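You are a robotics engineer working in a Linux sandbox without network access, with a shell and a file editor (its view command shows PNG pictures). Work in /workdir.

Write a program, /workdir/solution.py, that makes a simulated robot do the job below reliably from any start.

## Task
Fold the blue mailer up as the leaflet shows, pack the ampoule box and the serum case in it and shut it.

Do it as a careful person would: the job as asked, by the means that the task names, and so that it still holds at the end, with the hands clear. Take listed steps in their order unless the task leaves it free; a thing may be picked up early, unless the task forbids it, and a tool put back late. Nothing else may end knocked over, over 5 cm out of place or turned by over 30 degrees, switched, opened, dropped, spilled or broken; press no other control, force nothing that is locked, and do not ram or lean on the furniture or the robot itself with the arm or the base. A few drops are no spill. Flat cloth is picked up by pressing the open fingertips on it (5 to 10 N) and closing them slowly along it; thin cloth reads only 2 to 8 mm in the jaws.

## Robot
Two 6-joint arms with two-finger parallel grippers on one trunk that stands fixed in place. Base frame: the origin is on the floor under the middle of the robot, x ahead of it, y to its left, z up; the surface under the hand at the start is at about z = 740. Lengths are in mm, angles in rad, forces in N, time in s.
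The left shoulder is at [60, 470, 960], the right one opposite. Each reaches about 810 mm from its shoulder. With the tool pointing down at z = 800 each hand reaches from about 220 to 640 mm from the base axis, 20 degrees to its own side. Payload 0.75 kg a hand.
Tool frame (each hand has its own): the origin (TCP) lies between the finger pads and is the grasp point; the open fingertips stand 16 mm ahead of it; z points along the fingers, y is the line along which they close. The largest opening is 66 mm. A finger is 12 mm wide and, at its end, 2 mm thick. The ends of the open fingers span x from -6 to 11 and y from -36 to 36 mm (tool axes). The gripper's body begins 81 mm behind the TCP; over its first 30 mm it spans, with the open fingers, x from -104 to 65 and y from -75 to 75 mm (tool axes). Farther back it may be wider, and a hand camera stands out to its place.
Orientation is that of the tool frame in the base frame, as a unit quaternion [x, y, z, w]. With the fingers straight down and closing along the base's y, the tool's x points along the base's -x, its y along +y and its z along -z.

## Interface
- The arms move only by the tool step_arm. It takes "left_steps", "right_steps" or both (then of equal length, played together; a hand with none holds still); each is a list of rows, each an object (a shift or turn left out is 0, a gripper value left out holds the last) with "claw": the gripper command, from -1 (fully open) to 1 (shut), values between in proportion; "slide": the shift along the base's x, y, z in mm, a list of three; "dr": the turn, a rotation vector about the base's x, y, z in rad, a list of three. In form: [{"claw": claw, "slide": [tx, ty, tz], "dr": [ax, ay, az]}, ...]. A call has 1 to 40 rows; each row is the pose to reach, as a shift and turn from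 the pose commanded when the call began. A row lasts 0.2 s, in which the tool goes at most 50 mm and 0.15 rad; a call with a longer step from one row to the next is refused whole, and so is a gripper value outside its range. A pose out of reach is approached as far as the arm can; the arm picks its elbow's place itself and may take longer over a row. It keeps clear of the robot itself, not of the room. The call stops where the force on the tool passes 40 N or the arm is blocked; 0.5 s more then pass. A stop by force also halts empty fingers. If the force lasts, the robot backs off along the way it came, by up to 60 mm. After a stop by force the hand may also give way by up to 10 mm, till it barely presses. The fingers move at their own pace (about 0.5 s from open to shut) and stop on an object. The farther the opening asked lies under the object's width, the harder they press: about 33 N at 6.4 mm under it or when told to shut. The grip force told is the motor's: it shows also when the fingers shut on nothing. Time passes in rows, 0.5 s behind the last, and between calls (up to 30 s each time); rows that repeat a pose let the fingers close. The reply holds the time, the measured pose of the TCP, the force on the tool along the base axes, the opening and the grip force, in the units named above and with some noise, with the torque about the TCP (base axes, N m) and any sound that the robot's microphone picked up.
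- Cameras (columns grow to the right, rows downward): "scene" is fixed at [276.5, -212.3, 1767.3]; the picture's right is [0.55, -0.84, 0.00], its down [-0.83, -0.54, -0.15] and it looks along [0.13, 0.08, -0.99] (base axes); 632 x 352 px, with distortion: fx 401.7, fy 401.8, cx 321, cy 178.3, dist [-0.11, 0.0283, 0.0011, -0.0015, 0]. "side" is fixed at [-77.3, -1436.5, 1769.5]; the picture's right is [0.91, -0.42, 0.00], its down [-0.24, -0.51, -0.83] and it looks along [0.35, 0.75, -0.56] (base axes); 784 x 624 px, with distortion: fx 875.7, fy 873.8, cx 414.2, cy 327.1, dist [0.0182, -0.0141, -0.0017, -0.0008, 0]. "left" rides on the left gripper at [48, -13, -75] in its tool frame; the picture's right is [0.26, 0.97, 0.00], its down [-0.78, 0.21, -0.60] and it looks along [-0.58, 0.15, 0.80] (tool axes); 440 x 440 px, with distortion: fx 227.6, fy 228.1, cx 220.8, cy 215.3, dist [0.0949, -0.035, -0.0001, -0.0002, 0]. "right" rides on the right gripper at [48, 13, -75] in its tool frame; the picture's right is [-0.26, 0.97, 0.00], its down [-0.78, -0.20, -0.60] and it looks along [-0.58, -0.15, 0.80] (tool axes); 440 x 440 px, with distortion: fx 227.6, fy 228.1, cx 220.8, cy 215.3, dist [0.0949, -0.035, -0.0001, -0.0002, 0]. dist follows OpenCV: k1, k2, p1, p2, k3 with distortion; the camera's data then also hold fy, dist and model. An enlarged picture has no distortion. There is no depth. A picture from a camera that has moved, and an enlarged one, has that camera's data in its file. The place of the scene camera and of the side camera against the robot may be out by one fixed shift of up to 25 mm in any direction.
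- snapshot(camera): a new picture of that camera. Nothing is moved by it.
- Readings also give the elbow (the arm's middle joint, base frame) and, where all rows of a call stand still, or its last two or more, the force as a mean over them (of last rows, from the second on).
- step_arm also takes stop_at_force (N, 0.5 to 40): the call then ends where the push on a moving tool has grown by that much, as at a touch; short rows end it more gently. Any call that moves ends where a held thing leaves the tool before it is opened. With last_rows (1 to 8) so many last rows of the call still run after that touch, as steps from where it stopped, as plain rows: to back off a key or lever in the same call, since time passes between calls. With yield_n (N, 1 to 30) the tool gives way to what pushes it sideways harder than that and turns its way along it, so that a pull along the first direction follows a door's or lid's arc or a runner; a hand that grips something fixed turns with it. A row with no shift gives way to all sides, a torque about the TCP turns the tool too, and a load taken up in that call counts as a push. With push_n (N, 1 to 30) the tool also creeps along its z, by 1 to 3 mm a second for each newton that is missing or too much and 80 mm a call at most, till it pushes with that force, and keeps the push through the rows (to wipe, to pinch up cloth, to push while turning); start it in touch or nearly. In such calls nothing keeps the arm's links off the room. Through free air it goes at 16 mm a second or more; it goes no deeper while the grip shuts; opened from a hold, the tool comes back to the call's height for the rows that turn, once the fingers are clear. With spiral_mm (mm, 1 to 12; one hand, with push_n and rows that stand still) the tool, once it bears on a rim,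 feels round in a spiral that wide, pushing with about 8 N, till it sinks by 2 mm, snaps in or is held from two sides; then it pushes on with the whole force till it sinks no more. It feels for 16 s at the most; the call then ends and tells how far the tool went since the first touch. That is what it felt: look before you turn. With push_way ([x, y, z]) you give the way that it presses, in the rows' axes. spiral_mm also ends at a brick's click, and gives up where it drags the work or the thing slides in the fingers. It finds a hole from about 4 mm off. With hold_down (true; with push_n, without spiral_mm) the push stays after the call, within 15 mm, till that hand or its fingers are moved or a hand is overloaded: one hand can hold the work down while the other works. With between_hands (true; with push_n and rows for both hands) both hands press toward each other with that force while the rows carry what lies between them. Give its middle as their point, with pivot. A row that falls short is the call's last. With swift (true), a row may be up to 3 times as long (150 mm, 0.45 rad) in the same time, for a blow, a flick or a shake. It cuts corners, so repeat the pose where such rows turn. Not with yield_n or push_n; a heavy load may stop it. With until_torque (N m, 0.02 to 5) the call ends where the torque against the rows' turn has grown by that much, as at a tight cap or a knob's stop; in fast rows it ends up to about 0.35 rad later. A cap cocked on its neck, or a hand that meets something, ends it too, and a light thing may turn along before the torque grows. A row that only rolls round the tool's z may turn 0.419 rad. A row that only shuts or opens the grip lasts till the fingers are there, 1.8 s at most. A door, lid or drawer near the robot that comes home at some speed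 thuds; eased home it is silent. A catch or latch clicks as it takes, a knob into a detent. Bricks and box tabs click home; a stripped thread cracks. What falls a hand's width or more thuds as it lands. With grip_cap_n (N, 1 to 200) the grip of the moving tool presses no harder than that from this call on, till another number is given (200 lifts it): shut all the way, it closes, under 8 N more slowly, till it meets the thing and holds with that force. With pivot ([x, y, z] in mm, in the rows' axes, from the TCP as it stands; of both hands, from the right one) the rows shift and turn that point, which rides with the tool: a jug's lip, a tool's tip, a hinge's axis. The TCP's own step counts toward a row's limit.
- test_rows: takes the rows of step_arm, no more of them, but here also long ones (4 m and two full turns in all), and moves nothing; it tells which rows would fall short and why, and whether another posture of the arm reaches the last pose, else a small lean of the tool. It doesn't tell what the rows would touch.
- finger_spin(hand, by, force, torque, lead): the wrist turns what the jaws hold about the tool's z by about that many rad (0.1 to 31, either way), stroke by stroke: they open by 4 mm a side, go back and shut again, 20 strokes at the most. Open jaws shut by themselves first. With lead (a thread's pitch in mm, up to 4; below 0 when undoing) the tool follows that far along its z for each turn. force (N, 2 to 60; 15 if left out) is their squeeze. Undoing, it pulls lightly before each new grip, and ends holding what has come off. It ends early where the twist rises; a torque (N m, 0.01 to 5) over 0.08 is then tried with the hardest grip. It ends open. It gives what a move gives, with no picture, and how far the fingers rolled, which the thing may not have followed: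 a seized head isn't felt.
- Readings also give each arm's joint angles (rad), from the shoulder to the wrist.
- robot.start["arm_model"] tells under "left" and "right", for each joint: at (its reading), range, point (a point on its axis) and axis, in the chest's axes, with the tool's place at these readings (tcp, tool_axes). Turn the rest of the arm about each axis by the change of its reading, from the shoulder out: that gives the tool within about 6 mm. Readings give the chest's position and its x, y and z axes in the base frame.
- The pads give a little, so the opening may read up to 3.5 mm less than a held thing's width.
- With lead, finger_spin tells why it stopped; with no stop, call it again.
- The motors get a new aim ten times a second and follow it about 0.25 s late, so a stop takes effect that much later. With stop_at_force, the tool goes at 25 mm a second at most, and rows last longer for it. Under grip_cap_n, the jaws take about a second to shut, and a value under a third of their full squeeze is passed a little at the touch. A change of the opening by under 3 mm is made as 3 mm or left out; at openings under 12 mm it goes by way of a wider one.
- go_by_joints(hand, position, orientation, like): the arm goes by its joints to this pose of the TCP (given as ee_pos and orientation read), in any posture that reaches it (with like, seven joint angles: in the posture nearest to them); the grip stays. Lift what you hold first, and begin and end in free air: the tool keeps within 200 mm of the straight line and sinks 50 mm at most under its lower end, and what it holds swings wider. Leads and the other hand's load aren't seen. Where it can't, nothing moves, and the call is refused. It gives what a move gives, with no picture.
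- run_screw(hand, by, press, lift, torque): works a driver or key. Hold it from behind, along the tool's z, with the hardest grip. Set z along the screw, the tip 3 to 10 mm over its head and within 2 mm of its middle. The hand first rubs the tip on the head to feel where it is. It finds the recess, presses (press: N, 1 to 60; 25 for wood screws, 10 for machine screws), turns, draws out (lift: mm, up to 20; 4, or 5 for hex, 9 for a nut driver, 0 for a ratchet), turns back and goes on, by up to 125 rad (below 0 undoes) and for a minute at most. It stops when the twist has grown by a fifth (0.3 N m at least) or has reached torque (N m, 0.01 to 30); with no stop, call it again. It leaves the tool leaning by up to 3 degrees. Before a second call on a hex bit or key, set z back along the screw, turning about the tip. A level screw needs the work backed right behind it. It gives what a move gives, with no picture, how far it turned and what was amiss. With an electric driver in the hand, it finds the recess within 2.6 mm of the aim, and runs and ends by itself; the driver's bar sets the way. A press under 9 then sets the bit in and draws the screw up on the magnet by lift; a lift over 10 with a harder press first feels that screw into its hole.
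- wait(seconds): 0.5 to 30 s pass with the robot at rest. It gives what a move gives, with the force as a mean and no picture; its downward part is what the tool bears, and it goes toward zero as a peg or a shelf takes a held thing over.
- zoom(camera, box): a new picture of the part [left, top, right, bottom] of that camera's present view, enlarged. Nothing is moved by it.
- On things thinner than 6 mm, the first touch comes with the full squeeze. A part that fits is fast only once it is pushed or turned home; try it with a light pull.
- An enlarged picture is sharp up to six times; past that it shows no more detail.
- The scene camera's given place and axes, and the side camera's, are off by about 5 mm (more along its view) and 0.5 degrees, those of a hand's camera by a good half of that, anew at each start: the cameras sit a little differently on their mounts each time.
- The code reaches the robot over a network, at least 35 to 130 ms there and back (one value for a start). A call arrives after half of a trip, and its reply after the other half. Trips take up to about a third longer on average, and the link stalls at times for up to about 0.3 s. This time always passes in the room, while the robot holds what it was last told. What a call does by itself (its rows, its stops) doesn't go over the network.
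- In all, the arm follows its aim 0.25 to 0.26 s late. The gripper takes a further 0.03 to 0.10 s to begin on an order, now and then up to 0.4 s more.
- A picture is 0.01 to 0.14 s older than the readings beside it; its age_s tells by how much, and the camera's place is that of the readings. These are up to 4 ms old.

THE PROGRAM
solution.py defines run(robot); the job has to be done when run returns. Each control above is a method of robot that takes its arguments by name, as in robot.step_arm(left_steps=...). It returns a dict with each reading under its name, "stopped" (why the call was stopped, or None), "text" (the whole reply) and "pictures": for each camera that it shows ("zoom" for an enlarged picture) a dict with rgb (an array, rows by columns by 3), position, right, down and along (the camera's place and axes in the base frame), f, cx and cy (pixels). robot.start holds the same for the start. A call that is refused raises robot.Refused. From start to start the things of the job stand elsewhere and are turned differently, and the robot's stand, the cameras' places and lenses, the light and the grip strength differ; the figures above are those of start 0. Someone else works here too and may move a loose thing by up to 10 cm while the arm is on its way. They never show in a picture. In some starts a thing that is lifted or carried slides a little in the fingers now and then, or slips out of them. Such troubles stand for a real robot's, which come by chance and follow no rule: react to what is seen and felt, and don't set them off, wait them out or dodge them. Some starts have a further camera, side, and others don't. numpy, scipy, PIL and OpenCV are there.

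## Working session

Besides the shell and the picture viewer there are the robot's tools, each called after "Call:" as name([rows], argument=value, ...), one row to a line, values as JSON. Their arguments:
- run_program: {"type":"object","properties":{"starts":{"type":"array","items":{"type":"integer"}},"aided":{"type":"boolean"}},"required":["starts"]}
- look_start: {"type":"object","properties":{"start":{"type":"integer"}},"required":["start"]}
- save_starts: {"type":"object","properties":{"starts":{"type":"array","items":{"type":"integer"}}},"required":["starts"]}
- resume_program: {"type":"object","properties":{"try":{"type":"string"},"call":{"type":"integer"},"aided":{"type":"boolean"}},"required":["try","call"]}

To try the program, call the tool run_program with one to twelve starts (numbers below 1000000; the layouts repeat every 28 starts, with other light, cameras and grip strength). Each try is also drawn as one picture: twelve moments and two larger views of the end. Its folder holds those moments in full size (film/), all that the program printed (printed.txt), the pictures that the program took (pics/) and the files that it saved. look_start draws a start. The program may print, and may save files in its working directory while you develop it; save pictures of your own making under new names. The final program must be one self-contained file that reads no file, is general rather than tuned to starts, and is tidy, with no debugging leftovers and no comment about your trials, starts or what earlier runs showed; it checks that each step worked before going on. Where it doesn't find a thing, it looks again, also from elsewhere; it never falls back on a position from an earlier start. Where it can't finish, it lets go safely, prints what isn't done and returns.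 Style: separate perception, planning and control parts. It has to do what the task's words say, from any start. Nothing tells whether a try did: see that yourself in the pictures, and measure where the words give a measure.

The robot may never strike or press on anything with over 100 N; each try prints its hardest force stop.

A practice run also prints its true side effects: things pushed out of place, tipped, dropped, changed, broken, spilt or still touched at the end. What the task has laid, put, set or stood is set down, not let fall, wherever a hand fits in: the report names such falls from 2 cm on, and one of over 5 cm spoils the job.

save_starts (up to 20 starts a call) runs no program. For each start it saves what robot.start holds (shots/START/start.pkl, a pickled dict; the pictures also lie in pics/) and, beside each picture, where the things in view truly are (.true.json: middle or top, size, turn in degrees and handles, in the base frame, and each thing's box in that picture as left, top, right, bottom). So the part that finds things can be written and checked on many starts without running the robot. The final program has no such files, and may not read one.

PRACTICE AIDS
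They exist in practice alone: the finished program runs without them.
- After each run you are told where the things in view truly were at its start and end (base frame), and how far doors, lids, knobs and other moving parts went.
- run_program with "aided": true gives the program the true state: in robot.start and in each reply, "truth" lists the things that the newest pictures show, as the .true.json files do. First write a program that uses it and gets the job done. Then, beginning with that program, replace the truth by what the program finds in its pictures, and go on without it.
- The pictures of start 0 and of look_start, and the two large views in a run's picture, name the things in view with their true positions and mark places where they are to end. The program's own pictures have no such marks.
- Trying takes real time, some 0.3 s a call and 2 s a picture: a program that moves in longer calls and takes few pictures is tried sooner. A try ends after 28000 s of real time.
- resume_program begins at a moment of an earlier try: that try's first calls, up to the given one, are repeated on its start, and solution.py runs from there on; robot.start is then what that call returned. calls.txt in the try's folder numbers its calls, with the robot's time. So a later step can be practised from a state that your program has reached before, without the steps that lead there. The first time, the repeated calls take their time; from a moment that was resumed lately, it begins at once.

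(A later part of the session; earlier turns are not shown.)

Call:
run_program(starts=[0,2,5,6,7,9], aided=true)

```text
start 0: the program ran to its end; ended at 1005 s after 471 calls; force stops 1, the hardest at 40 N; side effects: none; picture: runs/066_start0/film.png
truly, at the start (base frame, mm): blue mailer middle [371.0, -151.0, 741.0], turned -114.0 degrees; ampoule box middle [436.0, 139.0, 749.0], turned 101.0 degrees; blue mailer inside top [374.0, -153.0, 743.0], turned -114.0 degrees; serum case middle [310.0, -441.0, 749.0], turned 141.0 degrees; blue mailer right back ear middle [405.0, -293.0, 741.0], turned to 0.0 degrees (shut 90.0, open 0.0); blue mailer right lid wing middle [492.0, -318.0, 741.0], turned to 0.0 degrees (shut 90.0, open 0.0); blue mailer right inner wall middle [294.0, -326.0, 741.0], turned to 0.0 degrees (shut 90.0, open 0.0); blue mailer right wall top middle [307.0, -296.0, 741.0], turned to 0.0 degrees (shut 90.0, open 0.0); blue mailer right outer wall middle [321.0, -265.0, 741.0], turned to -0.0 degrees (shut 90.0, open 0.0); blue mailer back wall middle [453.0, -187.0, 741.0], turned to -0.0 degrees (shut 90.0, open 0.0); blue mailer lid middle [533.0, -222.0, 741.0], turned to -0.0 degrees (shut 90.0, open 0.0); blue mailer left front ear middle [336.0, -9.0, 741.0], turned to -0.0 degrees (shut 90.0, open 0.0); blue mailer right front ear middle [243.0, -222.0, 741.0], turned to -0.0 degrees (shut 90.0, open 0.0); blue mailer front wall middle [289.0, -115.0, 741.0], turned to 0.0 degrees (shut 90.0, open 0.0); blue mailer tuck flap middle [610.0, -256.0, 741.0], turned to -0.0 degrees (shut 90.0, open 0.0); blue mailer left outer wall middle [420.0, -37.0, 741.0], turned to -0.0 degrees (shut 90.0, open 0.0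)
truly, at the end (base frame, mm): blue mailer middle [363.0, -68.0, 741.0], turned -92.0 degrees; ampoule box middle [558.0, 246.0, 749.0], turned -135.0 degrees; blue mailer inside top [367.0, -68.0, 743.0], turned -92.0 degrees; serum case middle [310.0, -441.0, 749.0], turned 141.0 degrees; scrap tray middle [360.0, 410.0, 755.0], turned -90.0 degrees; element middle [310.0, 555.0, 762.0], turned -90.0 degrees; blue mailer right inner wall middle [356.0, -232.0, 808.0], turned to 5.7 degrees (shut 90.0, open 0.0); clogged element middle [460.0, 560.0, 762.0], turned -90.0 degrees; blue mailer right wall top middle [357.0, -212.0, 781.0], turned to 9.2 degrees (shut 90.0, open 0.0); blue mailer right lid wing middle [495.0, -178.0, 832.0], turned to -2.6 degrees (shut 90.0, open 0.0); blue mailer right outer wall middle [358.0, -185.0, 760.0], turned to 37.7 degrees (shut 90.0, open 0.0); blue mailer right front ear middle [313.0, -164.0, 778.0], turned to 72.1 degrees (shut 90.0, open 0.0); blue mailer right back ear middle [417.0, -169.0, 780.0], turned to 70.4 degrees (shut 90.0, open 0.0); blue mailer left inner wall middle [370.0, 123.0, 748.0], turned to 3.8 degrees (shut 90.0, open 0.0); blue mailer tuck flap middle [552.0, -75.0, 897.0], turned to 0.1 degrees (shut 90.0, open 0.0); blue mailer lid middle [498.0, -73.0, 832.0], turned to -0.4 degrees (shut 90.0, open 0.0)
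truly, parts that move: blue mailer right back ear turns from 90 (shut) to 0 (open) degrees: 0 at the start, -0.8 to 138.8 on the way, 70.4 at the end; blue mailer right lid wing turns from 90 (shut) to 0 (open) degrees: 0 at the start, -6.2 to 34.5 on the way, -2.6 at the end; blue mailer right inner wall turns from 90 (shut) to 0 (open) degrees: 0 at the start, 0 to 17.6 on the way, 5.7 at the end; blue mailer right wall top turns from 90 (shut) to 0 (open) degrees: 0 at the start, 0 to 25 on the way, 9.2 at the end; blue mailer right outer wall turns from 90 (shut) to 0 (open) degrees: -0 at the start, -0.1 to 102.2 on the way, 37.7 at the end; blue mailer back wall turns from 90 (shut) to 0 (open) degrees: -0 at the start, -0 to 87.6 on the way, 50.2 at the end; blue mailer lid turns from 90 (shut) to 0 (open) degrees: -0 at the start, -1.4 to 3.4 on the way, -0.4 at the end; blue mailer left front ear turns from 90 (shut) to 0 (open) degrees: -0 at the start, -4.5 to 145.7 on the way, 74.3 at the end
Stopped while folding the right wall: the mailer has moved.
Not done: folding the right wall; folding the left wall; packing the ampoule box; packing the serum case; folding the lid's flaps; shutting the lid.
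 469 WITHDRAW the mailer has moved
end call 471 t 1005 cpu 93

start 2: the program ran to its end; ended at 1627 s after 744 calls; force stops 1, the hardest at 40 N; side effects: none; picture: runs/066_start2/film.png
truly, at the start (base frame, mm): blue mailer middle [336.0, -222.0, 741.0], turned -57.0 degrees; ampoule box middle [390.0, 78.0, 749.0], turned -21.0 degrees; blue mailer inside top [339.0, -220.0, 743.0], turned -57.0 degrees; serum case middle [243.0, -462.0, 749.0], turned 47.0 degrees; blue mailer left inner wall middle [233.0, -61.0, 741.0], turned to 0.0 degrees (shut 90.0, open 0.0); blue mailer left wall top middle [251.0, -89.0, 741.0], turned to 0.0 degrees (shut 90.0, open 0.0); blue mailer left back ear middle [348.0, -77.0, 741.0], turned to 0.0 degrees (shut 90.0, open 0.0); blue mailer left outer wall middle [269.0, -118.0, 741.0], turned to -0.0 degrees (shut 90.0, open 0.0); blue mailer left lid wing middle [430.0, -38.0, 741.0], turned to 0.0 degrees (shut 90.0, open 0.0); blue mailer left front ear middle [199.0, -172.0, 741.0], turned to -0.0 degrees (shut 90.0, open 0.0); blue mailer back wall middle [411.0, -174.0, 741.0], turned to -0.0 degrees (shut 90.0, open 0.0); blue mailer lid middle [485.0, -127.0, 741.0], turned to -0.0 degrees (shut 90.0, open 0.0); blue mailer right front ear middle [324.0, -368.0, 741.0], turned to -0.0 degrees (shut 90.0, open 0.0); blue mailer front wall middle [261.0, -270.0, 741.0], turned to 0.0 degrees (shut 90.0, open 0.0); blue mailer right inner wall middle [439.0, -383.0, 741.0], turned to 0.0 degrees (shut 90.0, open 0.0); blue mailer right wall top middle [421.0, -355.0, 741.0], turned to 0.0 degrees (shut 90.0, open 0.0)
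truly, at the end (base frame, mm): blue mailer middle [388.0, -58.0, 741.0], turned -93.0 degrees; ampoule box middle [390.0, -19.0, 752.0], turned -7.0 degrees; blue mailer inside top [392.0, -58.0, 743.0], turned -93.0 degrees; serum case middle [379.0, -87.0, 752.0], turned 174.0 degrees; element middle [260.0, 505.0, 762.0], turned -90.0 degrees; scrap tray middle [310.0, 360.0, 755.0], turned -90.0 degrees; clogged element middle [410.0, 510.0, 762.0], turned -90.0 degrees; blue mailer right wall top middle [384.0, -148.0, 802.0], turned to 92.2 degrees (shut 90.0, open 0.0); blue mailer right outer wall middle [384.0, -151.0, 772.0], turned to 89.6 degrees (shut 90.0, open 0.0); blue mailer right front ear middle [351.0, -146.0, 771.0], turned to 89.5 degrees (shut 90.0, open 0.0); blue mailer right inner wall middle [384.0, -144.0, 772.0], turned to 87.1 degrees (shut 90.0, open 0.0); blue mailer right lid wing middle [385.0, -139.0, 778.0], turned to 91.3 degrees (shut 90.0, open 0.0); blue mailer right back ear middle [416.0, -150.0, 770.0], turned to 89.5 degrees (shut 90.0, open 0.0); demister leaflet middle [659.0, 580.0, 873.0], turned -90.0 degrees; blue mailer lid middle [389.0, -58.0, 800.0], turned to 91.2 degrees (shut 90.0, open 0.0); filter dome middle [450.0, 800.0, 790.0], turned -90.0 degrees
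truly, parts that move: blue mailer left inner wall turns from 90 (shut) to 0 (open) degrees: 0 at the start, 0 to 109 on the way, 86.3 at the end; blue mailer left wall top turns from 90 (shut) to 0 (open) degrees: 0 at the start, -0.6 to 99.5 on the way, 93 at the end; blue mailer left back ear turns from 90 (shut) to 0 (open) degrees: 0 at the start, -0.5 to 151.2 on the way, 89.6 at the end; blue mailer left outer wall turns from 90 (shut) to 0 (open) degrees: -0 at the start, -2.4 to 90.5 on the way, 89.9 at the end; blue mailer left lid wing turns from 90 (shut) to 0 (open) degrees: 0 at the start, -0.2 to 172 on the way, 91 at the end; blue mailer left front ear turns from 90 (shut) to 0 (open) degrees: -0 at the start, -1.4 to 144.4 on the way, 89.5 at the end; blue mailer back wall turns from 90 (shut) to 0 (open) degrees: -0 at the start, -0 to 91.3 on the way, 91.1 at the end; blue mailer lid turns from 90 (shut) to 0 (open) degrees: -0 at the start, -2.3 to 91.3 on the way, 91.2 at the end
 741 look r v2 sh 0.85 0.74~1.2 0.81~0.8 at 391 -60 -93 err 3.2 -2.0 -0.5 lid=86/91 tuck=89/88
The mailer is folded, packed and shut.
 741 WITHDRAW it did not come out right
end call 744 t 1627 cpu 133

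start 5: the program ran to its end; ended at 1654 s after 730 calls; force stops 1, the hardest at 40 N; side effects: none; picture: runs/066_start5/film.png
truly, at the start (base frame, mm): blue mailer middle [320.0, -214.0, 741.0], turned -108.0 degrees; ampoule box middle [419.0, 75.0, 749.0], turned -22.0 degrees; blue mailer inside top [324.0, -215.0, 743.0], turned -108.0 degrees; serum case middle [373.0, -468.0, 749.0], turned 77.0 degrees; clogged element middle [410.0, 510.0, 762.0], turned -90.0 degrees; element middle [260.0, 505.0, 762.0], turned -90.0 degrees; demister leaflet middle [659.0, 580.0, 873.0], turned -90.0 degrees; filter dome middle [450.0, 800.0, 790.0], turned -90.0 degrees; scrap tray middle [310.0, 360.0, 755.0], turned -90.0 degrees; blue mailer right inner wall middle [262.0, -396.0, 741.0], turned to 0.0 degrees (shut 90.0, open 0.0); blue mailer right back ear middle [369.0, -352.0, 741.0], turned to 0.0 degrees (shut 90.0, open 0.0); clamp plate middle [340.0, 820.0, 747.0], turned -90.0 degrees; blue mailer right wall top middle [272.0, -365.0, 741.0], turned to 0.0 degrees (shut 90.0, open 0.0); blue mailer right lid wing middle [458.0, -368.0, 741.0], turned to 0.0 degrees (shut 90.0, open 0.0); blue mailer right outer wall middle [283.0, -332.0, 741.0], turned to -0.0 degrees (shut 90.0, open 0.0); blue mailer right front ear middle [201.0, -298.0, 741.0], turned to -0.0 degrees (shut 90.0, open 0.0)
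truly, at the end (base frame, mm): blue mailer middle [364.0, -38.0, 742.0], turned -101.0 degrees; ampoule box middle [377.0, -1.0, 752.0], turned -13.0 degrees; blue mailer inside top [368.0, -39.0, 743.0], turned -101.0 degrees; serum case middle [365.0, -67.0, 752.0], turned -10.0 degrees; element middle [260.0, 505.0, 762.0], turned -90.0 degrees; scrap tray middle [310.0, 360.0, 755.0], turned -90.0 degrees; clogged element middle [410.0, 510.0, 762.0], turned -90.0 degrees; blue mailer right lid wing middle [400.0, -151.0, 861.0], turned to 4.3 degrees (shut 90.0, open 0.0); blue mailer right wall top middle [347.0, -127.0, 802.0], turned to 93.3 degrees (shut 90.0, open 0.0); blue mailer right outer wall middle [347.0, -130.0, 772.0], turned to 89.6 degrees (shut 90.0, open 0.0); blue mailer right back ear middle [379.0, -133.0, 770.0], turned to 89.5 degrees (shut 90.0, open 0.0); blue mailer right inner wall middle [348.0, -123.0, 772.0], turned to 86.0 degrees (shut 90.0, open 0.0); blue mailer right front ear middle [315.0, -120.0, 771.0], turned to 89.5 degrees (shut 90.0, open 0.0); demister leaflet middle [659.0, 580.0, 873.0], turned -90.0 degrees; blue mailer tuck flap middle [401.0, -45.0, 934.0], turned to 52.2 degrees (shut 90.0, open 0.0); blue mailer lid middle [422.0, -49.0, 860.0], turned to -0.5 degrees (shut 90.0, open 0.0)
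truly, parts that move: blue mailer right inner wall turns from 90 (shut) to 0 (open) degrees: 0 at the start, 0 to 110.5 on the way, 86 at the end; blue mailer right back ear turns from 90 (shut) to 0 (open) degrees: 0 at the start, -0.8 to 138.3 on the way, 89.5 at the end; blue mailer right wall top turns from 90 (shut) to 0 (open) degrees: 0 at the start, 0 to 99.6 on the way, 93.3 at the end; blue mailer right lid wing turns from 90 (shut) to 0 (open) degrees: 0 at the start, -6.1 to 35.6 on the way, 4.3 at the end; blue mailer right outer wall turns from 90 (shut) to 0 (open) degrees: -0 at the start, -0.1 to 103.6 on the way, 89.6 at the end; blue mailer right front ear turns from 90 (shut) to 0 (open) degrees: -0 at the start, -0 to 144.4 on the way, 89.5 at the end; blue mailer back wall turns from 90 (shut) to 0 (open) degrees: -0 at the start, -0 to 92.3 on the way, 90.6 at the end; blue mailer lid turns from 90 (shut) to 0 (open) degrees: -0 at the start, -3.4 to 11.8 on the way, -0.5 at the end
Stopped while folding the lid's flaps: the mailer is not clearly seen.
Not done: folding the lid's flaps; shutting the lid.
 728 WITHDRAW the mailer is not clearly seen
end call 730 t 1654 cpu 301

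start 6: the program ran to its end; ended at 1453 s after 668 calls; force stops 0; side effects: none; picture: runs/066_start6/film.png
truly, at the start (base frame, mm): blue mailer middle [376.0, -97.0, 741.0], turned -110.0 degrees; ampoule box middle [589.0, 214.0, 749.0], turned 48.0 degrees; blue mailer inside top [380.0, -98.0, 743.0], turned -110.0 degrees; serum case middle [449.0, -469.0, 749.0], turned -168.0 degrees; blue mailer right back ear middle [421.0, -236.0, 741.0], turned to 0.0 degrees (shut 90.0, open 0.0); blue mailer right lid wing middle [510.0, -255.0, 741.0], turned to 0.0 degrees (shut 90.0, open 0.0); blue mailer right wall top middle [324.0, -246.0, 741.0], turned to 0.0 degrees (shut 90.0, open 0.0); blue mailer right outer wall middle [335.0, -214.0, 741.0], turned to -0.0 degrees (shut 90.0, open 0.0); blue mailer right inner wall middle [312.0, -277.0, 741.0], turned to 0.0 degrees (shut 90.0, open 0.0); blue mailer back wall middle [461.0, -127.0, 741.0], turned to -0.0 degrees (shut 90.0, open 0.0); blue mailer lid middle [544.0, -156.0, 741.0], turned to -0.0 degrees (shut 90.0, open 0.0); blue mailer left front ear middle [332.0, 42.0, 741.0], turned to -0.0 degrees (shut 90.0, open 0.0); blue mailer front wall middle [292.0, -67.0, 741.0], turned to 0.0 degrees (shut 90.0, open 0.0); blue mailer right front ear middle [254.0, -177.0, 741.0], turned to -0.0 degrees (shut 90.0, open 0.0); blue mailer left outer wall middle [418.0, 20.0, 741.0], turned to -0.0 degrees (shut 90.0, open 0.0); blue mailer tuck flap middle [623.0, -185.0, 741.0], turned to -0.0 degrees (shut 90.0, open 0.0)
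truly, at the end (base frame, mm): blue mailer middle [331.0, -26.0, 741.0], turned -118.0 degrees; ampoule box middle [359.0, 17.0, 752.0], turned -31.0 degrees; blue mailer inside top [334.0, -28.0, 743.0], turned -118.0 degrees; serum case middle [318.0, -47.0, 752.0], turned -29.0 degrees; scrap tray middle [410.0, 460.0, 755.0], turned -90.0 degrees; element middle [360.0, 605.0, 762.0], turned -90.0 degrees; blue mailer right lid wing middle [325.0, -140.0, 861.0], turned to 19.4 degrees (shut 90.0, open 0.0); clogged element middle [510.0, 610.0, 762.0], turned -90.0 degrees; blue mailer right wall top middle [288.0, -106.0, 802.0], turned to 93.8 degrees (shut 90.0, open 0.0); blue mailer right back ear middle [317.0, -121.0, 770.0], turned to 89.5 degrees (shut 90.0, open 0.0); blue mailer tuck flap middle [359.0, -41.0, 933.0], turned to 51.3 degrees (shut 90.0, open 0.0); blue mailer right outer wall middle [287.0, -109.0, 772.0], turned to 89.6 degrees (shut 90.0, open 0.0); blue mailer right inner wall middle [290.0, -103.0, 772.0], turned to 85.5 degrees (shut 90.0, open 0.0); blue mailer lid middle [380.0, -52.0, 860.0], turned to 1.6 degrees (shut 90.0, open 0.0); blue mailer right front ear middle [259.0, -91.0, 771.0], turned to 89.5 degrees (shut 90.0, open 0.0); blue mailer left lid wing middle [398.0, 31.0, 860.0], turned to 90.2 degrees (shut 90.0, open 0.0)
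truly, parts that move: blue mailer right back ear turns from 90 (shut) to 0 (open) degrees: 0 at the start, -0.6 to 141.9 on the way, 89.5 at the end; blue mailer right lid wing turns from 90 (shut) to 0 (open) degrees: 0 at the start, -5.9 to 42.4 on the way, 19.4 at the end; blue mailer right wall top turns from 90 (shut) to 0 (open) degrees: 0 at the start, 0 to 99.5 on the way, 93.8 at the end; blue mailer right outer wall turns from 90 (shut) to 0 (open) degrees: -0 at the start, -0.1 to 103.7 on the way, 89.6 at the end; blue mailer right inner wall turns from 90 (shut) to 0 (open) degrees: 0 at the start, 0 to 110.3 on the way, 85.5 at the end; blue mailer back wall turns from 90 (shut) to 0 (open) degrees: -0 at the start, -0 to 92.3 on the way, 90.7 at the end; blue mailer lid turns from 90 (shut) to 0 (open) degrees: -0 at the start, -2.9 to 10.4 on the way, 1.6 at the end; blue mailer left front ear turns from 90 (shut) to 0 (open) degrees: -0 at the start, -0.1 to 145.9 on the way, 89.5 at the end
Stopped while folding the lid's flaps: the mailer is not clearly seen.
Not done: folding the lid's flaps; shutting the lid.
 666 WITHDRAW the mailer is not clearly seen
end call 668 t 1453 cpu 162

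start 7: the program ran to its end; ended at 1496 s after 637 calls; force stops 1, the hardest at 40 N; side effects: none; picture: runs/066_start7/film.png
truly, at the start (base frame, mm): blue mailer middle [385.0, -115.0, 741.0], turned -121.0 degrees; ampoule box middle [299.0, 147.0, 749.0], turned 164.0 degrees; blue mailer inside top [389.0, -117.0, 743.0], turned -121.0 degrees; serum case middle [404.0, -445.0, 749.0], turned -10.0 degrees; blue mailer right lid wing middle [485.0, -296.0, 741.0], turned to 0.0 degrees (shut 90.0, open 0.0); blue mailer right back ear middle [402.0, -260.0, 741.0], turned to 0.0 degrees (shut 90.0, open 0.0); blue mailer front wall middle [309.0, -69.0, 741.0], turned to 0.0 degrees (shut 90.0, open 0.0); blue mailer left front ear middle [369.0, 30.0, 741.0], turned to -0.0 degrees (shut 90.0, open 0.0); blue mailer lid middle [538.0, -206.0, 741.0], turned to -0.0 degrees (shut 90.0, open 0.0); blue mailer right inner wall middle [287.0, -279.0, 741.0], turned to 0.0 degrees (shut 90.0, open 0.0); blue mailer right wall top middle [305.0, -251.0, 741.0], turned to 0.0 degrees (shut 90.0, open 0.0); blue mailer right outer wall middle [322.0, -221.0, 741.0], turned to -0.0 degrees (shut 90.0, open 0.0); blue mailer tuck flap middle [610.0, -249.0, 741.0], turned to -0.0 degrees (shut 90.0, open 0.0); blue mailer back wall middle [462.0, -161.0, 741.0], turned to -0.0 degrees (shut 90.0, open 0.0); blue mailer left outer wall middle [449.0, -8.0, 741.0], turned to -0.0 degrees (shut 90.0, open 0.0); blue mailer left wall top middle [466.0, 21.0, 741.0], turned to 0.0 degrees (shut 90.0, open 0.0)
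truly, at the end (base frame, mm): blue mailer middle [378.0, -49.0, 741.0], turned -91.0 degrees; ampoule box middle [549.0, 241.0, 749.0], turned 45.0 degrees; blue mailer inside top [382.0, -49.0, 743.0], turned -91.0 degrees; serum case middle [404.0, -445.0, 749.0], turned -10.0 degrees; scrap tray middle [360.0, 410.0, 755.0], turned -90.0 degrees; element middle [310.0, 555.0, 762.0], turned -90.0 degrees; clogged element middle [460.0, 560.0, 762.0], turned -90.0 degrees; blue mailer right inner wall middle [376.0, -190.0, 789.0], turned to 50.6 degrees (shut 90.0, open 0.0); blue mailer right wall top middle [375.0, -203.0, 759.0], turned to 53.8 degrees (shut 90.0, open 0.0); blue mailer right lid wing middle [495.0, -156.0, 845.0], turned to -2.7 degrees (shut 90.0, open 0.0); blue mailer right front ear middle [331.0, -146.0, 778.0], turned to 72.2 degrees (shut 90.0, open 0.0); blue mailer right outer wall middle [376.0, -172.0, 749.0], turned to 13.6 degrees (shut 90.0, open 0.0); blue mailer right back ear middle [428.0, -148.0, 779.0], turned to 71.7 degrees (shut 90.0, open 0.0); blue mailer left inner wall middle [381.0, 142.0, 747.0], turned to 4.1 degrees (shut 90.0, open 0.0); blue mailer left wall top middle [381.0, 109.0, 742.0], turned to 5.7 degrees (shut 90.0, open 0.0); blue mailer left lid wing middle [497.0, 53.0, 846.0], turned to 1.1 degrees (shut 90.0, open 0.0)
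truly, parts that move: blue mailer right lid wing turns from 90 (shut) to 0 (open) degrees: 0 at the start, -5.9 to 44.8 on the way, -2.7 at the end; blue mailer right back ear turns from 90 (shut) to 0 (open) degrees: 0 at the start, -0.4 to 142.2 on the way, 71.7 at the end; blue mailer front wall turns from 90 (shut) to 0 (open) degrees: 0 at the start, 0 to 137.1 on the way, 69.5 at the end; blue mailer left front ear turns from 90 (shut) to 0 (open) degrees: -0 at the start, -3.4 to 142.4 on the way, 73 at the end; blue mailer lid turns from 90 (shut) to 0 (open) degrees: -0 at the start, -1.2 to 3.5 on the way, -0.7 at the end; blue mailer right inner wall turns from 90 (shut) to 0 (open) degrees: 0 at the start, 0 to 94.6 on the way, 50.6 at the end; blue mailer right wall top turns from 90 (shut) to 0 (open) degrees: 0 at the start, 0 to 98.9 on the way, 53.8 at the end; blue mailer right outer wall turns from 90 (shut) to 0 (open) degrees: -0 at the start, -0.1 to 100.6 on the way, 13.6 at the end
Stopped while folding the right wall: it did not come out right.
Not done: folding the right wall; folding the left wall; packing the ampoule box; packing the serum case; folding the lid's flaps; shutting the lid.
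 631 WITHDRAW it did not come out right
end call 637 t 1496 cpu 239

start 9: the program ran to its end; ended at 1338 s after 620 calls; force stops 0; side effects: none; picture: runs/066_start9/film.png
truly, at the start (base frame, mm): blue mailer middle [317.0, -41.0, 741.0], turned -78.0 degrees; ampoule box middle [319.0, 277.0, 749.0], turned 74.0 degrees; blue mailer inside top [321.0, -40.0, 743.0], turned -78.0 degrees; serum case middle [299.0, -442.0, 749.0], turned -84.0 degrees; blue mailer right inner wall middle [358.0, -228.0, 741.0], turned to 0.0 degrees (shut 90.0, open 0.0); blue mailer left outer wall middle [291.0, 80.0, 741.0], turned to -0.0 degrees (shut 90.0, open 0.0); blue mailer left wall top middle [284.0, 113.0, 741.0], turned to 0.0 degrees (shut 90.0, open 0.0); blue mailer right wall top middle [351.0, -196.0, 741.0], turned to 0.0 degrees (shut 90.0, open 0.0); blue mailer left front ear middle [206.0, 53.0, 741.0], turned to -0.0 degrees (shut 90.0, open 0.0); blue mailer left inner wall middle [276.0, 145.0, 741.0], turned to 0.0 degrees (shut 90.0, open 0.0); blue mailer left back ear middle [379.0, 91.0, 741.0], turned to 0.0 degrees (shut 90.0, open 0.0); blue mailer right back ear middle [428.0, -136.0, 741.0], turned to 0.0 degrees (shut 90.0, open 0.0); blue mailer front wall middle [230.0, -60.0, 741.0], turned to 0.0 degrees (shut 90.0, open 0.0); blue mailer right outer wall middle [344.0, -162.0, 741.0], turned to -0.0 degrees (shut 90.0, open 0.0); blue mailer back wall middle [405.0, -22.0, 741.0], turned to -0.0 degrees (shut 90.0, open 0.0); blue mailer right lid wing middle [514.0, -105.0, 741.0], turned to 0.0 degrees (shut 90.0, open 0.0)
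truly, at the end (base frame, mm): blue mailer middle [385.0, -42.0, 741.0], turned -88.0 degrees; ampoule box middle [389.0, -4.0, 752.0], turned -1.0 degrees; blue mailer inside top [389.0, -42.0, 743.0], turned -88.0 degrees; serum case middle [382.0, -74.0, 752.0], turned -2.0 degrees; scrap tray middle [310.0, 460.0, 755.0], turned -90.0 degrees; element middle [260.0, 605.0, 762.0], turned -90.0 degrees; clogged element middle [410.0, 610.0, 762.0], turned -90.0 degrees; blue mailer right wall top middle [389.0, -132.0, 802.0], turned to 93.1 degrees (shut 90.0, open 0.0); blue mailer right front ear middle [356.0, -133.0, 771.0], turned to 89.5 degrees (shut 90.0, open 0.0); blue mailer right outer wall middle [389.0, -135.0, 772.0], turned to 89.6 degrees (shut 90.0, open 0.0); blue mailer right inner wall middle [388.0, -128.0, 772.0], turned to 86.2 degrees (shut 90.0, open 0.0); blue mailer right lid wing middle [389.0, -124.0, 778.0], turned to 90.3 degrees (shut 90.0, open 0.0); blue mailer right back ear middle [421.0, -131.0, 770.0], turned to 89.5 degrees (shut 90.0, open 0.0); blue mailer left wall top middle [382.0, 48.0, 802.0], turned to 93.8 degrees (shut 90.0, open 0.0); blue mailer lid middle [386.0, -42.0, 800.0], turned to 91.3 degrees (shut 90.0, open 0.0)
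truly, parts that move: blue mailer right inner wall turns from 90 (shut) to 0 (open) degrees: 0 at the start, 0 to 107.5 on the way, 86.2 at the end; blue mailer left outer wall turns from 90 (shut) to 0 (open) degrees: -0 at the start, -2.2 to 90.4 on the way, 89.6 at the end; blue mailer left wall top turns from 90 (shut) to 0 (open) degrees: 0 at the start, -0.4 to 99.5 on the way, 93.8 at the end; blue mailer right wall top turns from 90 (shut) to 0 (open) degrees: 0 at the start, 0 to 99.6 on the way, 93.1 at the end; blue mailer left front ear turns from 90 (shut) to 0 (open) degrees: -0 at the start, -0.1 to 147.8 on the way, 89.5 at the end; blue mailer left inner wall turns from 90 (shut) to 0 (open) degrees: 0 at the start, 0 to 109.3 on the way, 85.3 at the end; blue mailer left back ear turns from 90 (shut) to 0 (open) degrees: 0 at the start, -0.5 to 150.8 on the way, 89.5 at the end; blue mailer right back ear turns from 90 (shut) to 0 (open) degrees: 0 at the start, -0.5 to 142.9 on the way, 89.5 at the end
 617 look r v4 sh 0.97 0.96~0.6 0.97~0.4 at 384 -44 -88 err -1.0 -2.0 -0.3 lid=90/91 tuck=87/88
The mailer is folded, packed and shut.
 617 WITHDRAW it did not come out right
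end call 620 t 1338 cpu 117
```

```bash
cd /workdir; for d in runs/066*; do echo $d; grep -a "^==\|Stopped\|OUT OF\|end call" $d/log.txt | cut -c1-90 | tr '\n' '|' | sed 's/folding //g; s/the //g; s/call //g'; echo; done
```

```text
runs/066_start0
== 0 finding mailer (1, t 0)|== 1 making room (42, t 86)|== 2 easing side flaps (111, t 194)|== 3 raising back wall (160, t 288)|== 4 front wall (232, t 450)|== 5 back wall (303, t 596)|== 6 ears in (326, t 659)|== 7 right wall (381, t 787)|Stopped while right wall: mailer has moved.|end 471 t 1005 cpu 93|
runs/066_start2
== 0 finding mailer (1, t 0)|== 1 making room (43, t 84)|== 2 easing side flaps (113, t 199)|== 3 raising back wall (162, t 296)|== 4 front wall (232, t 453)|== 5 back wall (299, t 595)|== 6 ears in (320, t 655)|== 7 right wall (379, t 803)|== 8 left wall (450, t 1004)|== 9 packing ampoule box (499, t 1135)|== 10 packing serum case (547, t 1219)|== 11 lid's flaps (579, t 1259)|== 12 shutting lid (642, t 1393)|end 744 t 1627 cpu 133|
runs/066_start5
== 0 finding mailer (1, t 0)|== 1 making room (42, t 82)|== 2 easing side flaps (96, t 168)|== 3 raising back wall (145, t 262)|== 4 front wall (213, t 411)|== 5 back wall (247, t 485)|== 6 ears in (267, t 544)|== 7 right wall (324, t 678)|== 8 left wall (393, t 868)|== 9 packing ampoule box (443, t 1011)|== 10 packing serum case (557, t 1212)|== 11 lid's flaps (590, t 1261)|Stopped while lid's flaps: mailer is not clearly seen.|end 730 t 1654 cpu 301|
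runs/066_start6
== 0 finding mailer (1, t 0)|== 1 making room (42, t 89)|== 2 easing side flaps (111, t 192)|== 3 raising back wall (160, t 289)|== 4 front wall (228, t 441)|== 5 back wall (262, t 514)|== 6 ears in (282, t 574)|== 7 right wall (339, t 712)|== 8 left wall (411, t 908)|== 9 packing ampoule box (460, t 1039)|== 10 packing serum case (508, t 1125)|== 11 lid's flaps (541, t 1168)|Stopped while lid's flaps: mailer is not clearly seen.|end 668 t 1453 cpu 162|
runs/066_start7
== 0 finding mailer (1, t 0)|== 1 making room (42, t 89)|== 2 easing side flaps (144, t 243)|== 3 raising back wall (193, t 341)|== 4 front wall (261, t 496)|== 5 back wall (368, t 716)|== 6 ears in (388, t 777)|== 7 right wall (445, t 914)|Stopped while right wall: it did not come out right.|end 637 t 1496 cpu 239|
runs/066_start9
== 0 finding mailer (1, t 0)|== 1 making room (42, t 86)|== 2 easing side flaps (95, t 158)|== 3 raising back wall (144, t 255)|== 4 front wall (212, t 406)|== 5 back wall (246, t 480)|== 6 ears in (266, t 541)|== 7 right wall (321, t 669)|== 8 left wall (396, t 881)|== 9 packing ampoule box (445, t 1012)|== 10 packing serum case (493, t 1096)|== 11 lid's flaps (525, t 1135)|== 12 shutting lid (594, t 1277)|end 620 t 1338 cpu 117|
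```

```bash
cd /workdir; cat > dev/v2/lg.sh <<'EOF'
#!/bin/bash
# lg.sh run start first_stage [last_stage]
f=$(ls -d /workdir/runs/0*$1_start$2)/log.txt; a=$3; b=$(( ${4:-$3} + 1 ))
sed "s/np.float64//g" $f | awk -v a=$a -v b=$b '/^== /{s=$2} s>=a && s<b' | cut -c1-${W:-200}
EOF
chmod +x dev/v2/lg.sh; dev/v2/lg.sh 66 0 4 12; dev/v2/lg.sh 66 7 7
```

```text
== 4 folding the front wall (call 232, t 450)
 233 > left holds floor back
 240 look r v2 sh 0.97 0.98~0.7 at 376 -59 -89 err -3.6 -0.4 -0.4 front=-1/0
 240 > right pry ('front',)
 255 look r v2 sh 0.95 0.98~0.8 at 379 -60 -89 err -3.4 -0.9 0.4 front=-0/0
 255 > right pry ('front',)
   STOPPED call 259 stopped in row 5 (left hand): the force on the tool passed its limit at 40 N (the readings are from after the  [0.4, 1.9, 3.7] [-3.9, -1.3, 0.8] ['act', 'g', 'work', 'perform']
 259 WITHDRAW stopped in row 5 (left hand): the force on the tool passed its limit at 40 N (the readings
 270 look r v2 sh 0.95 at 379 -59 -88 err -4.4 -0.3 -0.2
 270 > left holds floor back
 277 look r v2 sh 0.96 0.98~0.7 at 380 -65 -88 err -3.5 -0.1 0.1 front=-1/0
 277 > right pry ('front',)
 292 look r v2 sh 0.94 0.96~0.6 at 380 -66 -87 err -3.6 -0.9 -0.2 front=18/18
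 292 > right front 
 302 look r v2 sh 0.94 0.95~0.3 at 379 -66 -87 err -4.6 -1.5 -0.1 front=70/69
== 5 folding the back wall (call 303, t 596)
 306 > left holds inner wall
 315 look r v3 sh 0.89 0.93~0.6 0.67~1.4 at 379 -64 -87 err -4.9 -0.5 -0.1 back=33/32 *LI=12/2 RW=9/13
 315 > right back (142,)
 325 look r v2 sh 0.91 0.91~0.6 0.64~0.9 at 378 -64 -87 err -5.2 -1.2 -0.2 back=62/? *LI=12/1 RW=14/14
== 6 folding the ears in (call 326, t 659)
 329 > left holds floor middle
 336 look r v2 sh 0.97 0.98~0.6 0.80~0.9 at 377 -63 -87 err -5.0 -0.8 -0.0 back=61/61 RBE=0/-1
 336 > right ear ('back',)
 343 look r v2 sh 0.90 0.91~0.7 0.59~0.5 at 377 -63 -87 err -4.9 -1.0 -0.0 back=49/48 RBE=70/71
 346 look r v2 sh 0.95 0.95~0.3 0.90~0.5 at 377 -62 -87 err -4.7 -0.4 -0.1 front=70/69 RFE=-1/-1
 346 > right ear ('front',)
 353 look r v2 sh 0.92 0.74~0.4 0.69~0.6 at 378 -62 -87 err -4.5 0.1 -0.1 front=58/57 RFE=71/72
 356 > right holds floor middle
 363 look l v2 sh 0.95 0.95~0.6 0.93~0.8 at 377 -61 -87 err -4.6 0.3 -0.1 back=49/48 LBE=-0/-0
 363 > left ear ('back',)
 370 look l v2 sh 0.94 0.93~0.7 0.92~0.5 at 377 -60 -87 err -4.6 -0.2 -0.1 back=48/47 LBE=75/76
 373 look l v2 sh 0.93 0.89~0.4 0.89~0.6 at 378 -60 -87 err -4.1 0.1 -0.0 front=58/57 LFE=-2/-1
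 373 > left ear ('front',)
 380 look l v2 sh 0.93 0.96~0.3 0.92~1.0 at 378 -60 -87 err -4.4 -0.0 -0.0 front=57/56 LFE=72/74
== 7 folding the right wall (call 381, t 787)
 384 > left holds floor end
 391 look r v2 sh 0.92 0.78~0.7 at 377 -64 -87 err -4.7 -1.5 0.1 RO=-1/? RI=14/12
 391 > right raise_side 
 401 look r v2 sh 0.95 0.90~0.6 at 377 -63 -87 err -5.5 -0.6 0.0 RO=50/49 RI=13/16
 404 > right holds floor middle
 411 look l v2 sh 0.94 0.91~0.7 0.90~0.3 at 378 -62 -87 err -5.2 0.4 0.0 front=57/57 back=49/48
 411 > left cinch 
 423 look r v2 sh 0.84 0.90~0.3 0.66~0.2 0.92~0.5 0.92~0.7 at 378 -61 -87 err -5.0 1.1 -0.1 front=89/89 back=84/85 RW=14/14 RO=35/? RI=16/15
 423 > right bend_wing ((-23.833321668103782),)
 433 look r v2 sh 0.85 0.90~0.5 0.67~0.2 0.94~0.5 0.95~0.9 at 379 -61 -87 err -4.5 0.1 0.1 front=89/89 back=84/85 RW=-2/-3 RO=34/? RI=18/15
 433 > left trims from opening 18.6
 436 look r v2 sh 0.88 0.89~0.5 0.83~0.2 0.94~0.5 0.94~0.8 at 379 -61 -87 err -4.5 0.1 0.1 front=89/88 back=84/85 RW=-2/-3 RO=34/? RI=18/15
 436 > left trims from opening 19.2
 439 look r v2 sh 0.89 0.90~0.5 0.86~0.2 0.93~0.5 0.95~0.9 at 378 -61 -87 err -4.5 0.1 0.1 front=88/88 back=84/84 RW=-2/-3 RO=34/? RI=17/15
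 439 > left trims from opening 19.6
 442 look r v2 sh 0.89 0.90~0.5 0.86~0.2 0.94~0.5 0.95~0.8 at 378 -61 -87 err -4.6 0.2 0.0 front=88/87 back=84/84 RW=-2/-3 RO=34/? RI=17/15
 442 > left trims from opening 19.6
 445 look r v2 sh 0.84 0.89~0.5 0.67~0.2 0.94~0.6 0.94~0.9 at 378 -61 -87 err -4.8 0.1 -0.0 front=89/88 back=83/83 RW=-2/-3 RO=34/? RI=18/15
 445 > left trims from opening 16.1
 449 look r v2 sh 0.87 0.87~0.5 0.83~0.2 0.92~0.5 0.94~0.9 at 378 -61 -87 err -5.1 -0.0 -0.1 front=90/90 back=82/83 RW=-2/-3 RO=35/? RI=15/15
 449 > left trims from opening 12.5
 452 look r v2 sh 0.84 0.86~0.5 0.77~0.2 0.92~0.5 0.95~0.9 at 376 -61 -87 err -4.9 0.2 -0.3 front=90/90 back=82/83 RW=-2/-3 RO=35/? RI=15/15
 452 > left trims from opening 12.5
 456 look r v2 sh 0.82 0.85~0.5 0.68~0.2 0.92~0.5 0.95~0.9 at 373 -61 -87 err -4.4 0.2 -0.3 front=90/89 back=82/82 RW=-2/-3 RO=35/? RI=15/15
 456 > left trims from opening 12.5
 460 look r v2 sh 0.92 0.93~0.4 0.93~0.2 0.93~0.5 0.95~0.6 at 368 -61 -87 err -5.2 -0.2 0.1 front=92/92 back=61/61 RW=0/? RO=35/? RI=18/15
 464 > right holds floor middle
 466 WITHDRAW the mailer has moved
Stopped while folding the right wall: the mailer has moved.
Not done: folding the right wall; folding the left wall; packing the ampoule box; packing the serum case; folding the lid's flaps; shutting the lid.
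 469 WITHDRAW the mailer has moved
end call 471 t 1005 cpu 93
== 7 folding the right wall (call 445, t 914)
 448 > left holds floor end
 455 look r v2 sh 0.93 0.83~0.7 at 371 -63 -87 err 7.2 3.5 0.5 RO=-0/? RI=16/17
 455 > right raise_side 
 465 look r v2 sh 0.92 0.89~0.6 at 371 -61 -88 err 7.2 5.0 0.5 RO=47/48 RI=23/21
 468 > right holds floor middle
 475 look l v2 sh 0.89 0.87~0.8 0.93~0.4 at 372 -59 -87 err 7.8 5.5 0.6 front=56/56 back=49/47 *RI=28/21
 475 > left cinch 
 491 look r v4 sh 0.92 0.93~0.3 0.91~0.2 0.91~0.3 0.87~0.3 at 373 -59 -88 err 8.1 4.8 0.2 front=88/88 back=88/87 *LFE=101/109 RW=17/19 RO=38/? RI=21/21
 491 > right bend_wing ((-27.419907833676195),)
 505 look r v4 sh 0.93 0.94~0.4 0.93~0.2 0.90~0.3 0.74~0.6 at 373 -59 -88 err 7.5 5.5 0.4 front=88/89 back=87/87 *LFE=102/109 RW=-2/-3 RO=37/? RI=22/21
 505 > right rolls
 521 look r v4 sh 0.94 0.93~0.3 0.96~0.2 0.94~0.3 0.67~0.5 at 374 -57 -88 err 7.9 5.6 0.3 front=89/90 back=87/88 *LFE=104/110 RW=-2/-3 RO=48/? RI=106/108
 521 > left trims from opening 22.1
 529 look r v4 sh 0.90 0.95~0.5 0.87~0.2 0.82~0.3 0.73~0.7 at 374 -57 -88 err 7.8 5.1 0.3 front=89/92 back=87/88 RW=-2/-3 RO=47/? RI=98/107
 529 > left trims from opening 18.3
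 537 look r v4 sh 0.94 0.94~0.5 0.97~0.2 0.86~0.3 0.73~0.7 at 374 -56 -88 err 7.9 5.6 0.2 front=91/91 back=88/88 RW=-2/-3 RO=47/? RI=98/107
 537 > left trims from opening 19.5
 545 look r v4 sh 0.94 0.95~0.5 0.96~0.2 0.88~0.3 0.76~0.7 at 373 -56 -88 err 8.2 5.7 0.1 front=89/89 back=86/87 RW=-1/-3 RO=47/? RI=99/107
 545 > left trims from opening 22.5
 553 look r v4 sh 0.93 0.95~0.5 0.95~0.2 0.88~0.3 0.78~0.6 at 373 -56 -88 err 7.7 5.1 0.0 front=89/89 back=86/86 RW=-2/-3 RO=47/? RI=99/107
 553 > left trims from opening 22.7
 561 look r v4 sh 0.93 0.95~0.5 0.94~0.2 0.89~0.3 0.76~0.6 at 373 -56 -88 err 7.5 5.1 0.0 front=89/89 back=86/86 RW=-2/-3 RO=47/? RI=99/107
 561 > right rolls
 577 look r v4 sh 0.91 0.93~0.3 0.95~0.2 0.85~0.4 0.75~0.6 at 373 -44 -88 err 8.0 4.8 0.2 front=91/92 back=89/89 *LFE=107/122 RW=-2/-3 RO=10/? RI=108/105
 581 > right holds floor middle
 588 look l v2 sh 0.88 0.88~0.7 0.95~0.3 at 378 -43 -90 err 7.2 6.0 0.4 front=70/70 back=62/61 *RFE=84/72 *RO=8/14
 588 > left cinch 
 604 look r v4 sh 0.93 0.95~0.3 0.92~0.2 0.95~0.4 0.77~0.4 at 379 -45 -90 err 7.7 5.4 0.2 front=77/76 back=92/92 RW=-2/-3 RO=0/? RI=104/105
 608 > right holds floor middle
 615 look l v2 sh 0.91 0.94~0.5 0.90~0.4 at 380 -43 -90 err 6.4 5.7 0.6 front=59/59 back=61/61
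 615 > left cinch 
 631 look r v4 sh 0.93 0.94~0.3 0.90~0.2 0.93~0.3 0.74~0.5 at 382 -44 -91 err 7.2 4.6 0.4 front=90/90 back=87/87 RW=-1/-3 RO=5/? RI=106/104
Stopped while folding the right wall: it did not come out right.
Not done: folding the right wall; folding the left wall; packing the ampoule box; packing the serum case; folding the lid's flaps; shutting the lid.
 631 WITHDRAW it did not come out right
end call 637 t 1496 cpu 239
```

```bash
cd /workdir; for s in 2 5 6 9; do echo "## $s"; dev/v2/lg.sh 66 $s 7 8 | cut -c1-190 | sed 's/ [01]\.[0-9][0-9]~[0-9.]*//g'; done
```

```text
## 2
== 7 folding the right wall (call 379, t 803)
 382 > left holds floor end
 389 look r v2 sh 0.90 at 378 -67 -89 err -0.4 -2.4 -0.4 RO=-0/? RI=20/20
 389 > right raise_side 
 399 look r v2 sh 0.92 at 377 -69 -89 err -0.8 -3.7 -0.4 RO=51/48 RI=18/23
 402 > right holds floor middle
 409 look l v2 sh 0.91 at 378 -65 -89 err -0.0 -2.3 -0.4 front=56/55 back=51/50
 409 > left cinch 
 421 look r v2 sh 0.86 at 379 -64 -89 err 1.5 -1.0 -0.4 front=88/88 back=88/89 RW=13/14 RO=36/? RI=24/22
 421 > right bend_wing ((-23.36935924140678),)
 433 look r v3 sh 0.90 at 380 -64 -89 err 1.4 -1.7 -0.1 front=88/88 back=88/89 RW=-2/-3 RO=36/? RI=24/22
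 433 > right rolls
 445 look r v2 sh 0.93 at 381 -62 -89 err 0.9 -2.3 -0.8 front=89/89 back=88/90 RW=-2/-2 RO=89/? RI=180/179
 445 > right seat 
   call 448 heard: click, click
== 8 folding the left wall (call 450, t 1004)
 454 > right holds wall top
 456 WITHDRAW the mailer has moved
 462 look r v2 sh 0.91 at 390 -57 -92 err 2.6 -1.9 -0.3
 462 > right holds wall top
 469 look l v2 sh 0.86 at 387 -60 -92 err 0.4 -4.9 -0.2 LO=0/? LI=13/11 *RO=99/90
 469 > left raise_side 
 479 look l v2 sh 0.86 at 387 -60 -92 err 0.1 -4.5 -0.1 LO=48/47 LI=45/45 *RBE=30/90 *RO=98/90
 482 look l v2 sh 0.86 at 388 -58 -92 err 0.5 -3.3 -0.0 front=88/88 back=87/87 LW=-1/0 LO=47/? LI=45/45 *RBE=54/90 *RO=96/90
 482 > left rolls
   call 489 heard: click, click
 494 look l v2 sh 0.93 at 388 -59 -92 err 1.0 -3.0 -0.2 front=89/89 back=89/89 LW=-0/0 LO=90/? LI=180/? *RBE=55/90 *RO=95/90
 494 > left seat 
## 5
== 7 folding the right wall (call 324, t 678)
 327 > left holds floor end
 334 look r v2 sh 0.90 at 371 -58 -88 err 3.5 1.9 0.2 RO=-0/? RI=14/13
 334 > right raise_side 
 344 look r v2 sh 0.94 at 370 -58 -88 err 2.9 1.1 0.2 RO=51/50 RI=15/16
 347 > right holds floor middle
 354 look l v2 sh 0.88 at 370 -55 -88 err 3.8 2.5 0.2 front=55/54 back=50/50
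 354 > left cinch 
 366 look r v2 sh 0.94 at 370 -56 -88 err 4.2 1.9 0.2 front=89/89 back=85/86 *LFE=101/109 RW=14/14 RO=39/? RI=18/16
 366 > right bend_wing ((-24.403207652716695),)
 376 look r v2 sh 0.93 at 371 -55 -88 err 3.7 2.5 0.3 front=88/89 back=86/86 *LFE=101/109 RW=-3/-3 RO=37/? RI=21/16
 376 > right rolls
   call 383 heard: click, click
 388 look r v2 sh 0.94 at 372 -54 -87 err 4.5 2.3 0.7 front=89/89 back=86/87 *LFE=102/111 RW=-2/-3 RO=89/? RI=180/179
 388 > right seat 
== 8 folding the left wall (call 393, t 868)
 397 > right holds wall top
 399 WITHDRAW the mailer has moved
 405 look r v2 sh 0.93 at 377 -45 -90 err 4.5 2.2 0.5
 405 > right holds wall top
 412 look l v2 sh 0.76 at 378 -50 -91 err 5.7 -2.6 0.5 TILT 1 LO=1/? LI=12/11
 412 > left raise_side 
 422 look l v2 sh 0.91 at 374 -47 -90 err 4.4 -0.4 0.4 LO=47/48 LI=48/46
 426 look l v2 sh 0.90 at 374 -47 -89 err 4.8 0.1 0.5 front=87/88 back=87/88 LW=1/1 LO=46/? LI=48/46
 426 > left rolls
   call 433 heard: click, click
 438 look l v2 sh 0.92 at 373 -47 -89 err 3.9 0.7 0.5 front=89/89 back=89/89 LW=2/1 LO=89/? LI=180/?
 438 > left seat 
## 6
== 7 folding the right wall (call 339, t 712)
 342 > left holds floor end
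 349 look r v2 sh 0.89 at 377 -60 -89 err -1.3 -2.6 -0.3 RO=-0/? RI=13/12
 349 > right raise_side 
 359 look r v2 sh 0.94 at 377 -60 -89 err -1.3 -2.8 -0.3 RO=51/50 RI=13/15
 362 > right holds floor middle
 369 look l v2 sh 0.93 at 377 -59 -89 err -0.3 -2.7 -0.3 front=55/54 back=50/50
 369 > left cinch 
 381 look r v2 sh 0.83 at 377 -59 -89 err -0.9 -3.0 -0.4 front=89/89 back=87/88 RW=18/18 RO=41/? RI=16/15
 381 > right bend_wing ((-28.097111220992467),)
 391 look r v2 sh 0.83 at 378 -59 -89 err -0.5 -2.8 -0.1 front=89/89 back=87/88 RW=-3/-3 RO=42/? RI=16/15
 391 > left trims from opening 19.2
 394 look r v2 sh 0.83 at 378 -59 -89 err -0.4 -2.7 -0.1 front=89/89 back=87/88 RW=-3/-3 RO=41/? RI=16/15
 394 > right rolls
   call 401 heard: click, click
 406 look r v2 sh 0.87 at 379 -55 -89 err -0.4 -2.0 -0.6 front=89/89 back=87/88 RW=-3/-3 RO=90/? RI=180/179
 406 > right seat 
== 8 folding the left wall (call 411, t 908)
 415 > right holds wall top
 417 WITHDRAW the mailer has moved
 423 look r v2 sh 0.95 at 386 -49 -91 err -0.8 -2.9 -0.1
 423 > right holds wall top
 430 look l v2 sh 0.87 at 386 -51 -91 err -1.3 -5.2 0.1 TILT 1 LO=0/? LI=11/8 *RO=98/90
 430 > left raise_side 
 440 look l v2 sh 0.88 at 385 -52 -91 err 0.2 -5.1 0.1 LO=47/47 LI=45/44 *RO=97/90
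 443 look l v2 sh 0.93 at 385 -51 -91 err -0.1 -3.7 0.0 front=88/87 back=87/88 LW=-0/0 LO=47/? LI=45/44 *RO=95/90
 443 > left rolls
   call 450 heard: click, click
 455 look l v2 sh 0.90 at 386 -51 -91 err -0.2 -2.4 -0.2 front=89/89 back=89/89 LW=-1/0 LO=90/? LI=180/?
 455 > left seat 
## 9
== 7 folding the right wall (call 321, t 669)
 324 > left holds floor end
 331 look r v2 sh 0.94 at 371 -57 -89 err -2.0 -2.5 -0.1 RO=-0/? RI=17/16
 331 > right raise_side 
 341 look r v2 sh 0.95 at 371 -59 -89 err -2.4 -3.6 -0.0 RO=52/49 RI=16/20
 344 > right holds floor middle
 351 look l v2 sh 0.89 at 371 -56 -89 err -1.8 -1.7 0.1 front=56/55 back=51/50
 351 > left cinch 
 365 look r v3 sh 0.94 at 372 -56 -89 err -1.3 -2.4 -0.5 front=89/89 back=88/87 *LFE=101/107 RW=13/15 RO=41/? RI=21/20
 365 > right bend_wing ((-23.463733622086757),)
 379 look r v4 sh 0.95 at 372 -56 -89 err -1.0 -1.8 -0.3 front=89/89 back=87/88 RW=-1/-2 RO=40/? RI=22/19
 379 > right rolls
   call 386 heard: click, click
 391 look r v2 sh 0.97 at 373 -54 -89 err -1.0 -1.8 -1.0 front=89/89 back=88/88 *LFE=104/110 RW=-1/-2 RO=90/? RI=180/179
 391 > right seat 
== 8 folding the left wall (call 396, t 881)
 400 > right holds wall top
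 402 WITHDRAW the mailer has moved
 408 look r v2 sh 0.97 at 382 -48 -92 err -1.5 -2.1 -0.9
 408 > right holds wall top
 415 look l v2 sh 0.81 at 382 -53 -92 err -0.9 -6.7 -0.7 TILT 1 LO=2/? LI=11/12 *RO=98/90
 415 > left raise_side 
 425 look l v2 sh 0.91 at 382 -53 -92 err 0.1 -5.3 -0.7 TILT 1 LO=47/47 LI=47/46 *RO=99/90
 428 look l v2 sh 0.91 at 381 -52 -92 err -0.8 -3.7 -0.7 TILT 1 front=87/87 back=87/87 LW=1/1 LO=46/? LI=47/46 *RO=97/90
 428 > left rolls
   call 436 heard: click, click
 440 look l v2 sh 0.98 at 382 -52 -92 err 0.0 -3.2 -0.1 front=89/89 back=88/89 LW=2/1 LO=90/? LI=180/?
 440 > left seat 
```

```bash
cd /workdir; ls runs/066_start7 runs/066_start7/film | head -40; sed -n '505,514p' runs/066_start7/calls.txt | cut -c1-300; python3 dev/v2/show.py 2>/dev/null; sed -i 's/glob.glob(.\/workdir\/runs\/%03d_\*.%int(run))\[0\]/glob.glob("\/workdir\/runs\/%03d_start%s"%(int(run.split(":")[0]),(run+":*").split(":")[1]))[0]/' dev/v2/show.py; grep -n "def load" dev/v2/show.py; python3 dev/v2/show.py 66:7 505 521
```

```text
runs/066_start7:
calls.txt
film
film.png
log.txt
looks.pkl
marks.pkl
pics
printed.txt
solution.py

runs/066_start7/film:
00_0s.png
01_46s.png
02_90s.png
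03_139s.png
04_199s.png
05_315s.png
06_531s.png
07_659s.png
08_817s.png
09_1016s.png
10_1257s.png
11_1496s.png
505 1101.0 s snapshot
506 1111.2 s step_arm
507 1113.3 s step_arm
508 1118.5 s step_arm
509 1122.3 s step_arm
510 1123.5 s step_arm
511 1124.8 s step_arm
512 1126.0 s step_arm
513 1127.6 s step_arm
514 1130.3 s step_arm
4:def load(run): return pickle.load(open(glob.glob("/workdir/runs/%03d_start%s"%(int(run.split(":")[0]),(run+":*").split(":")[1]))[0]+'/looks.pkl','rb'))
```

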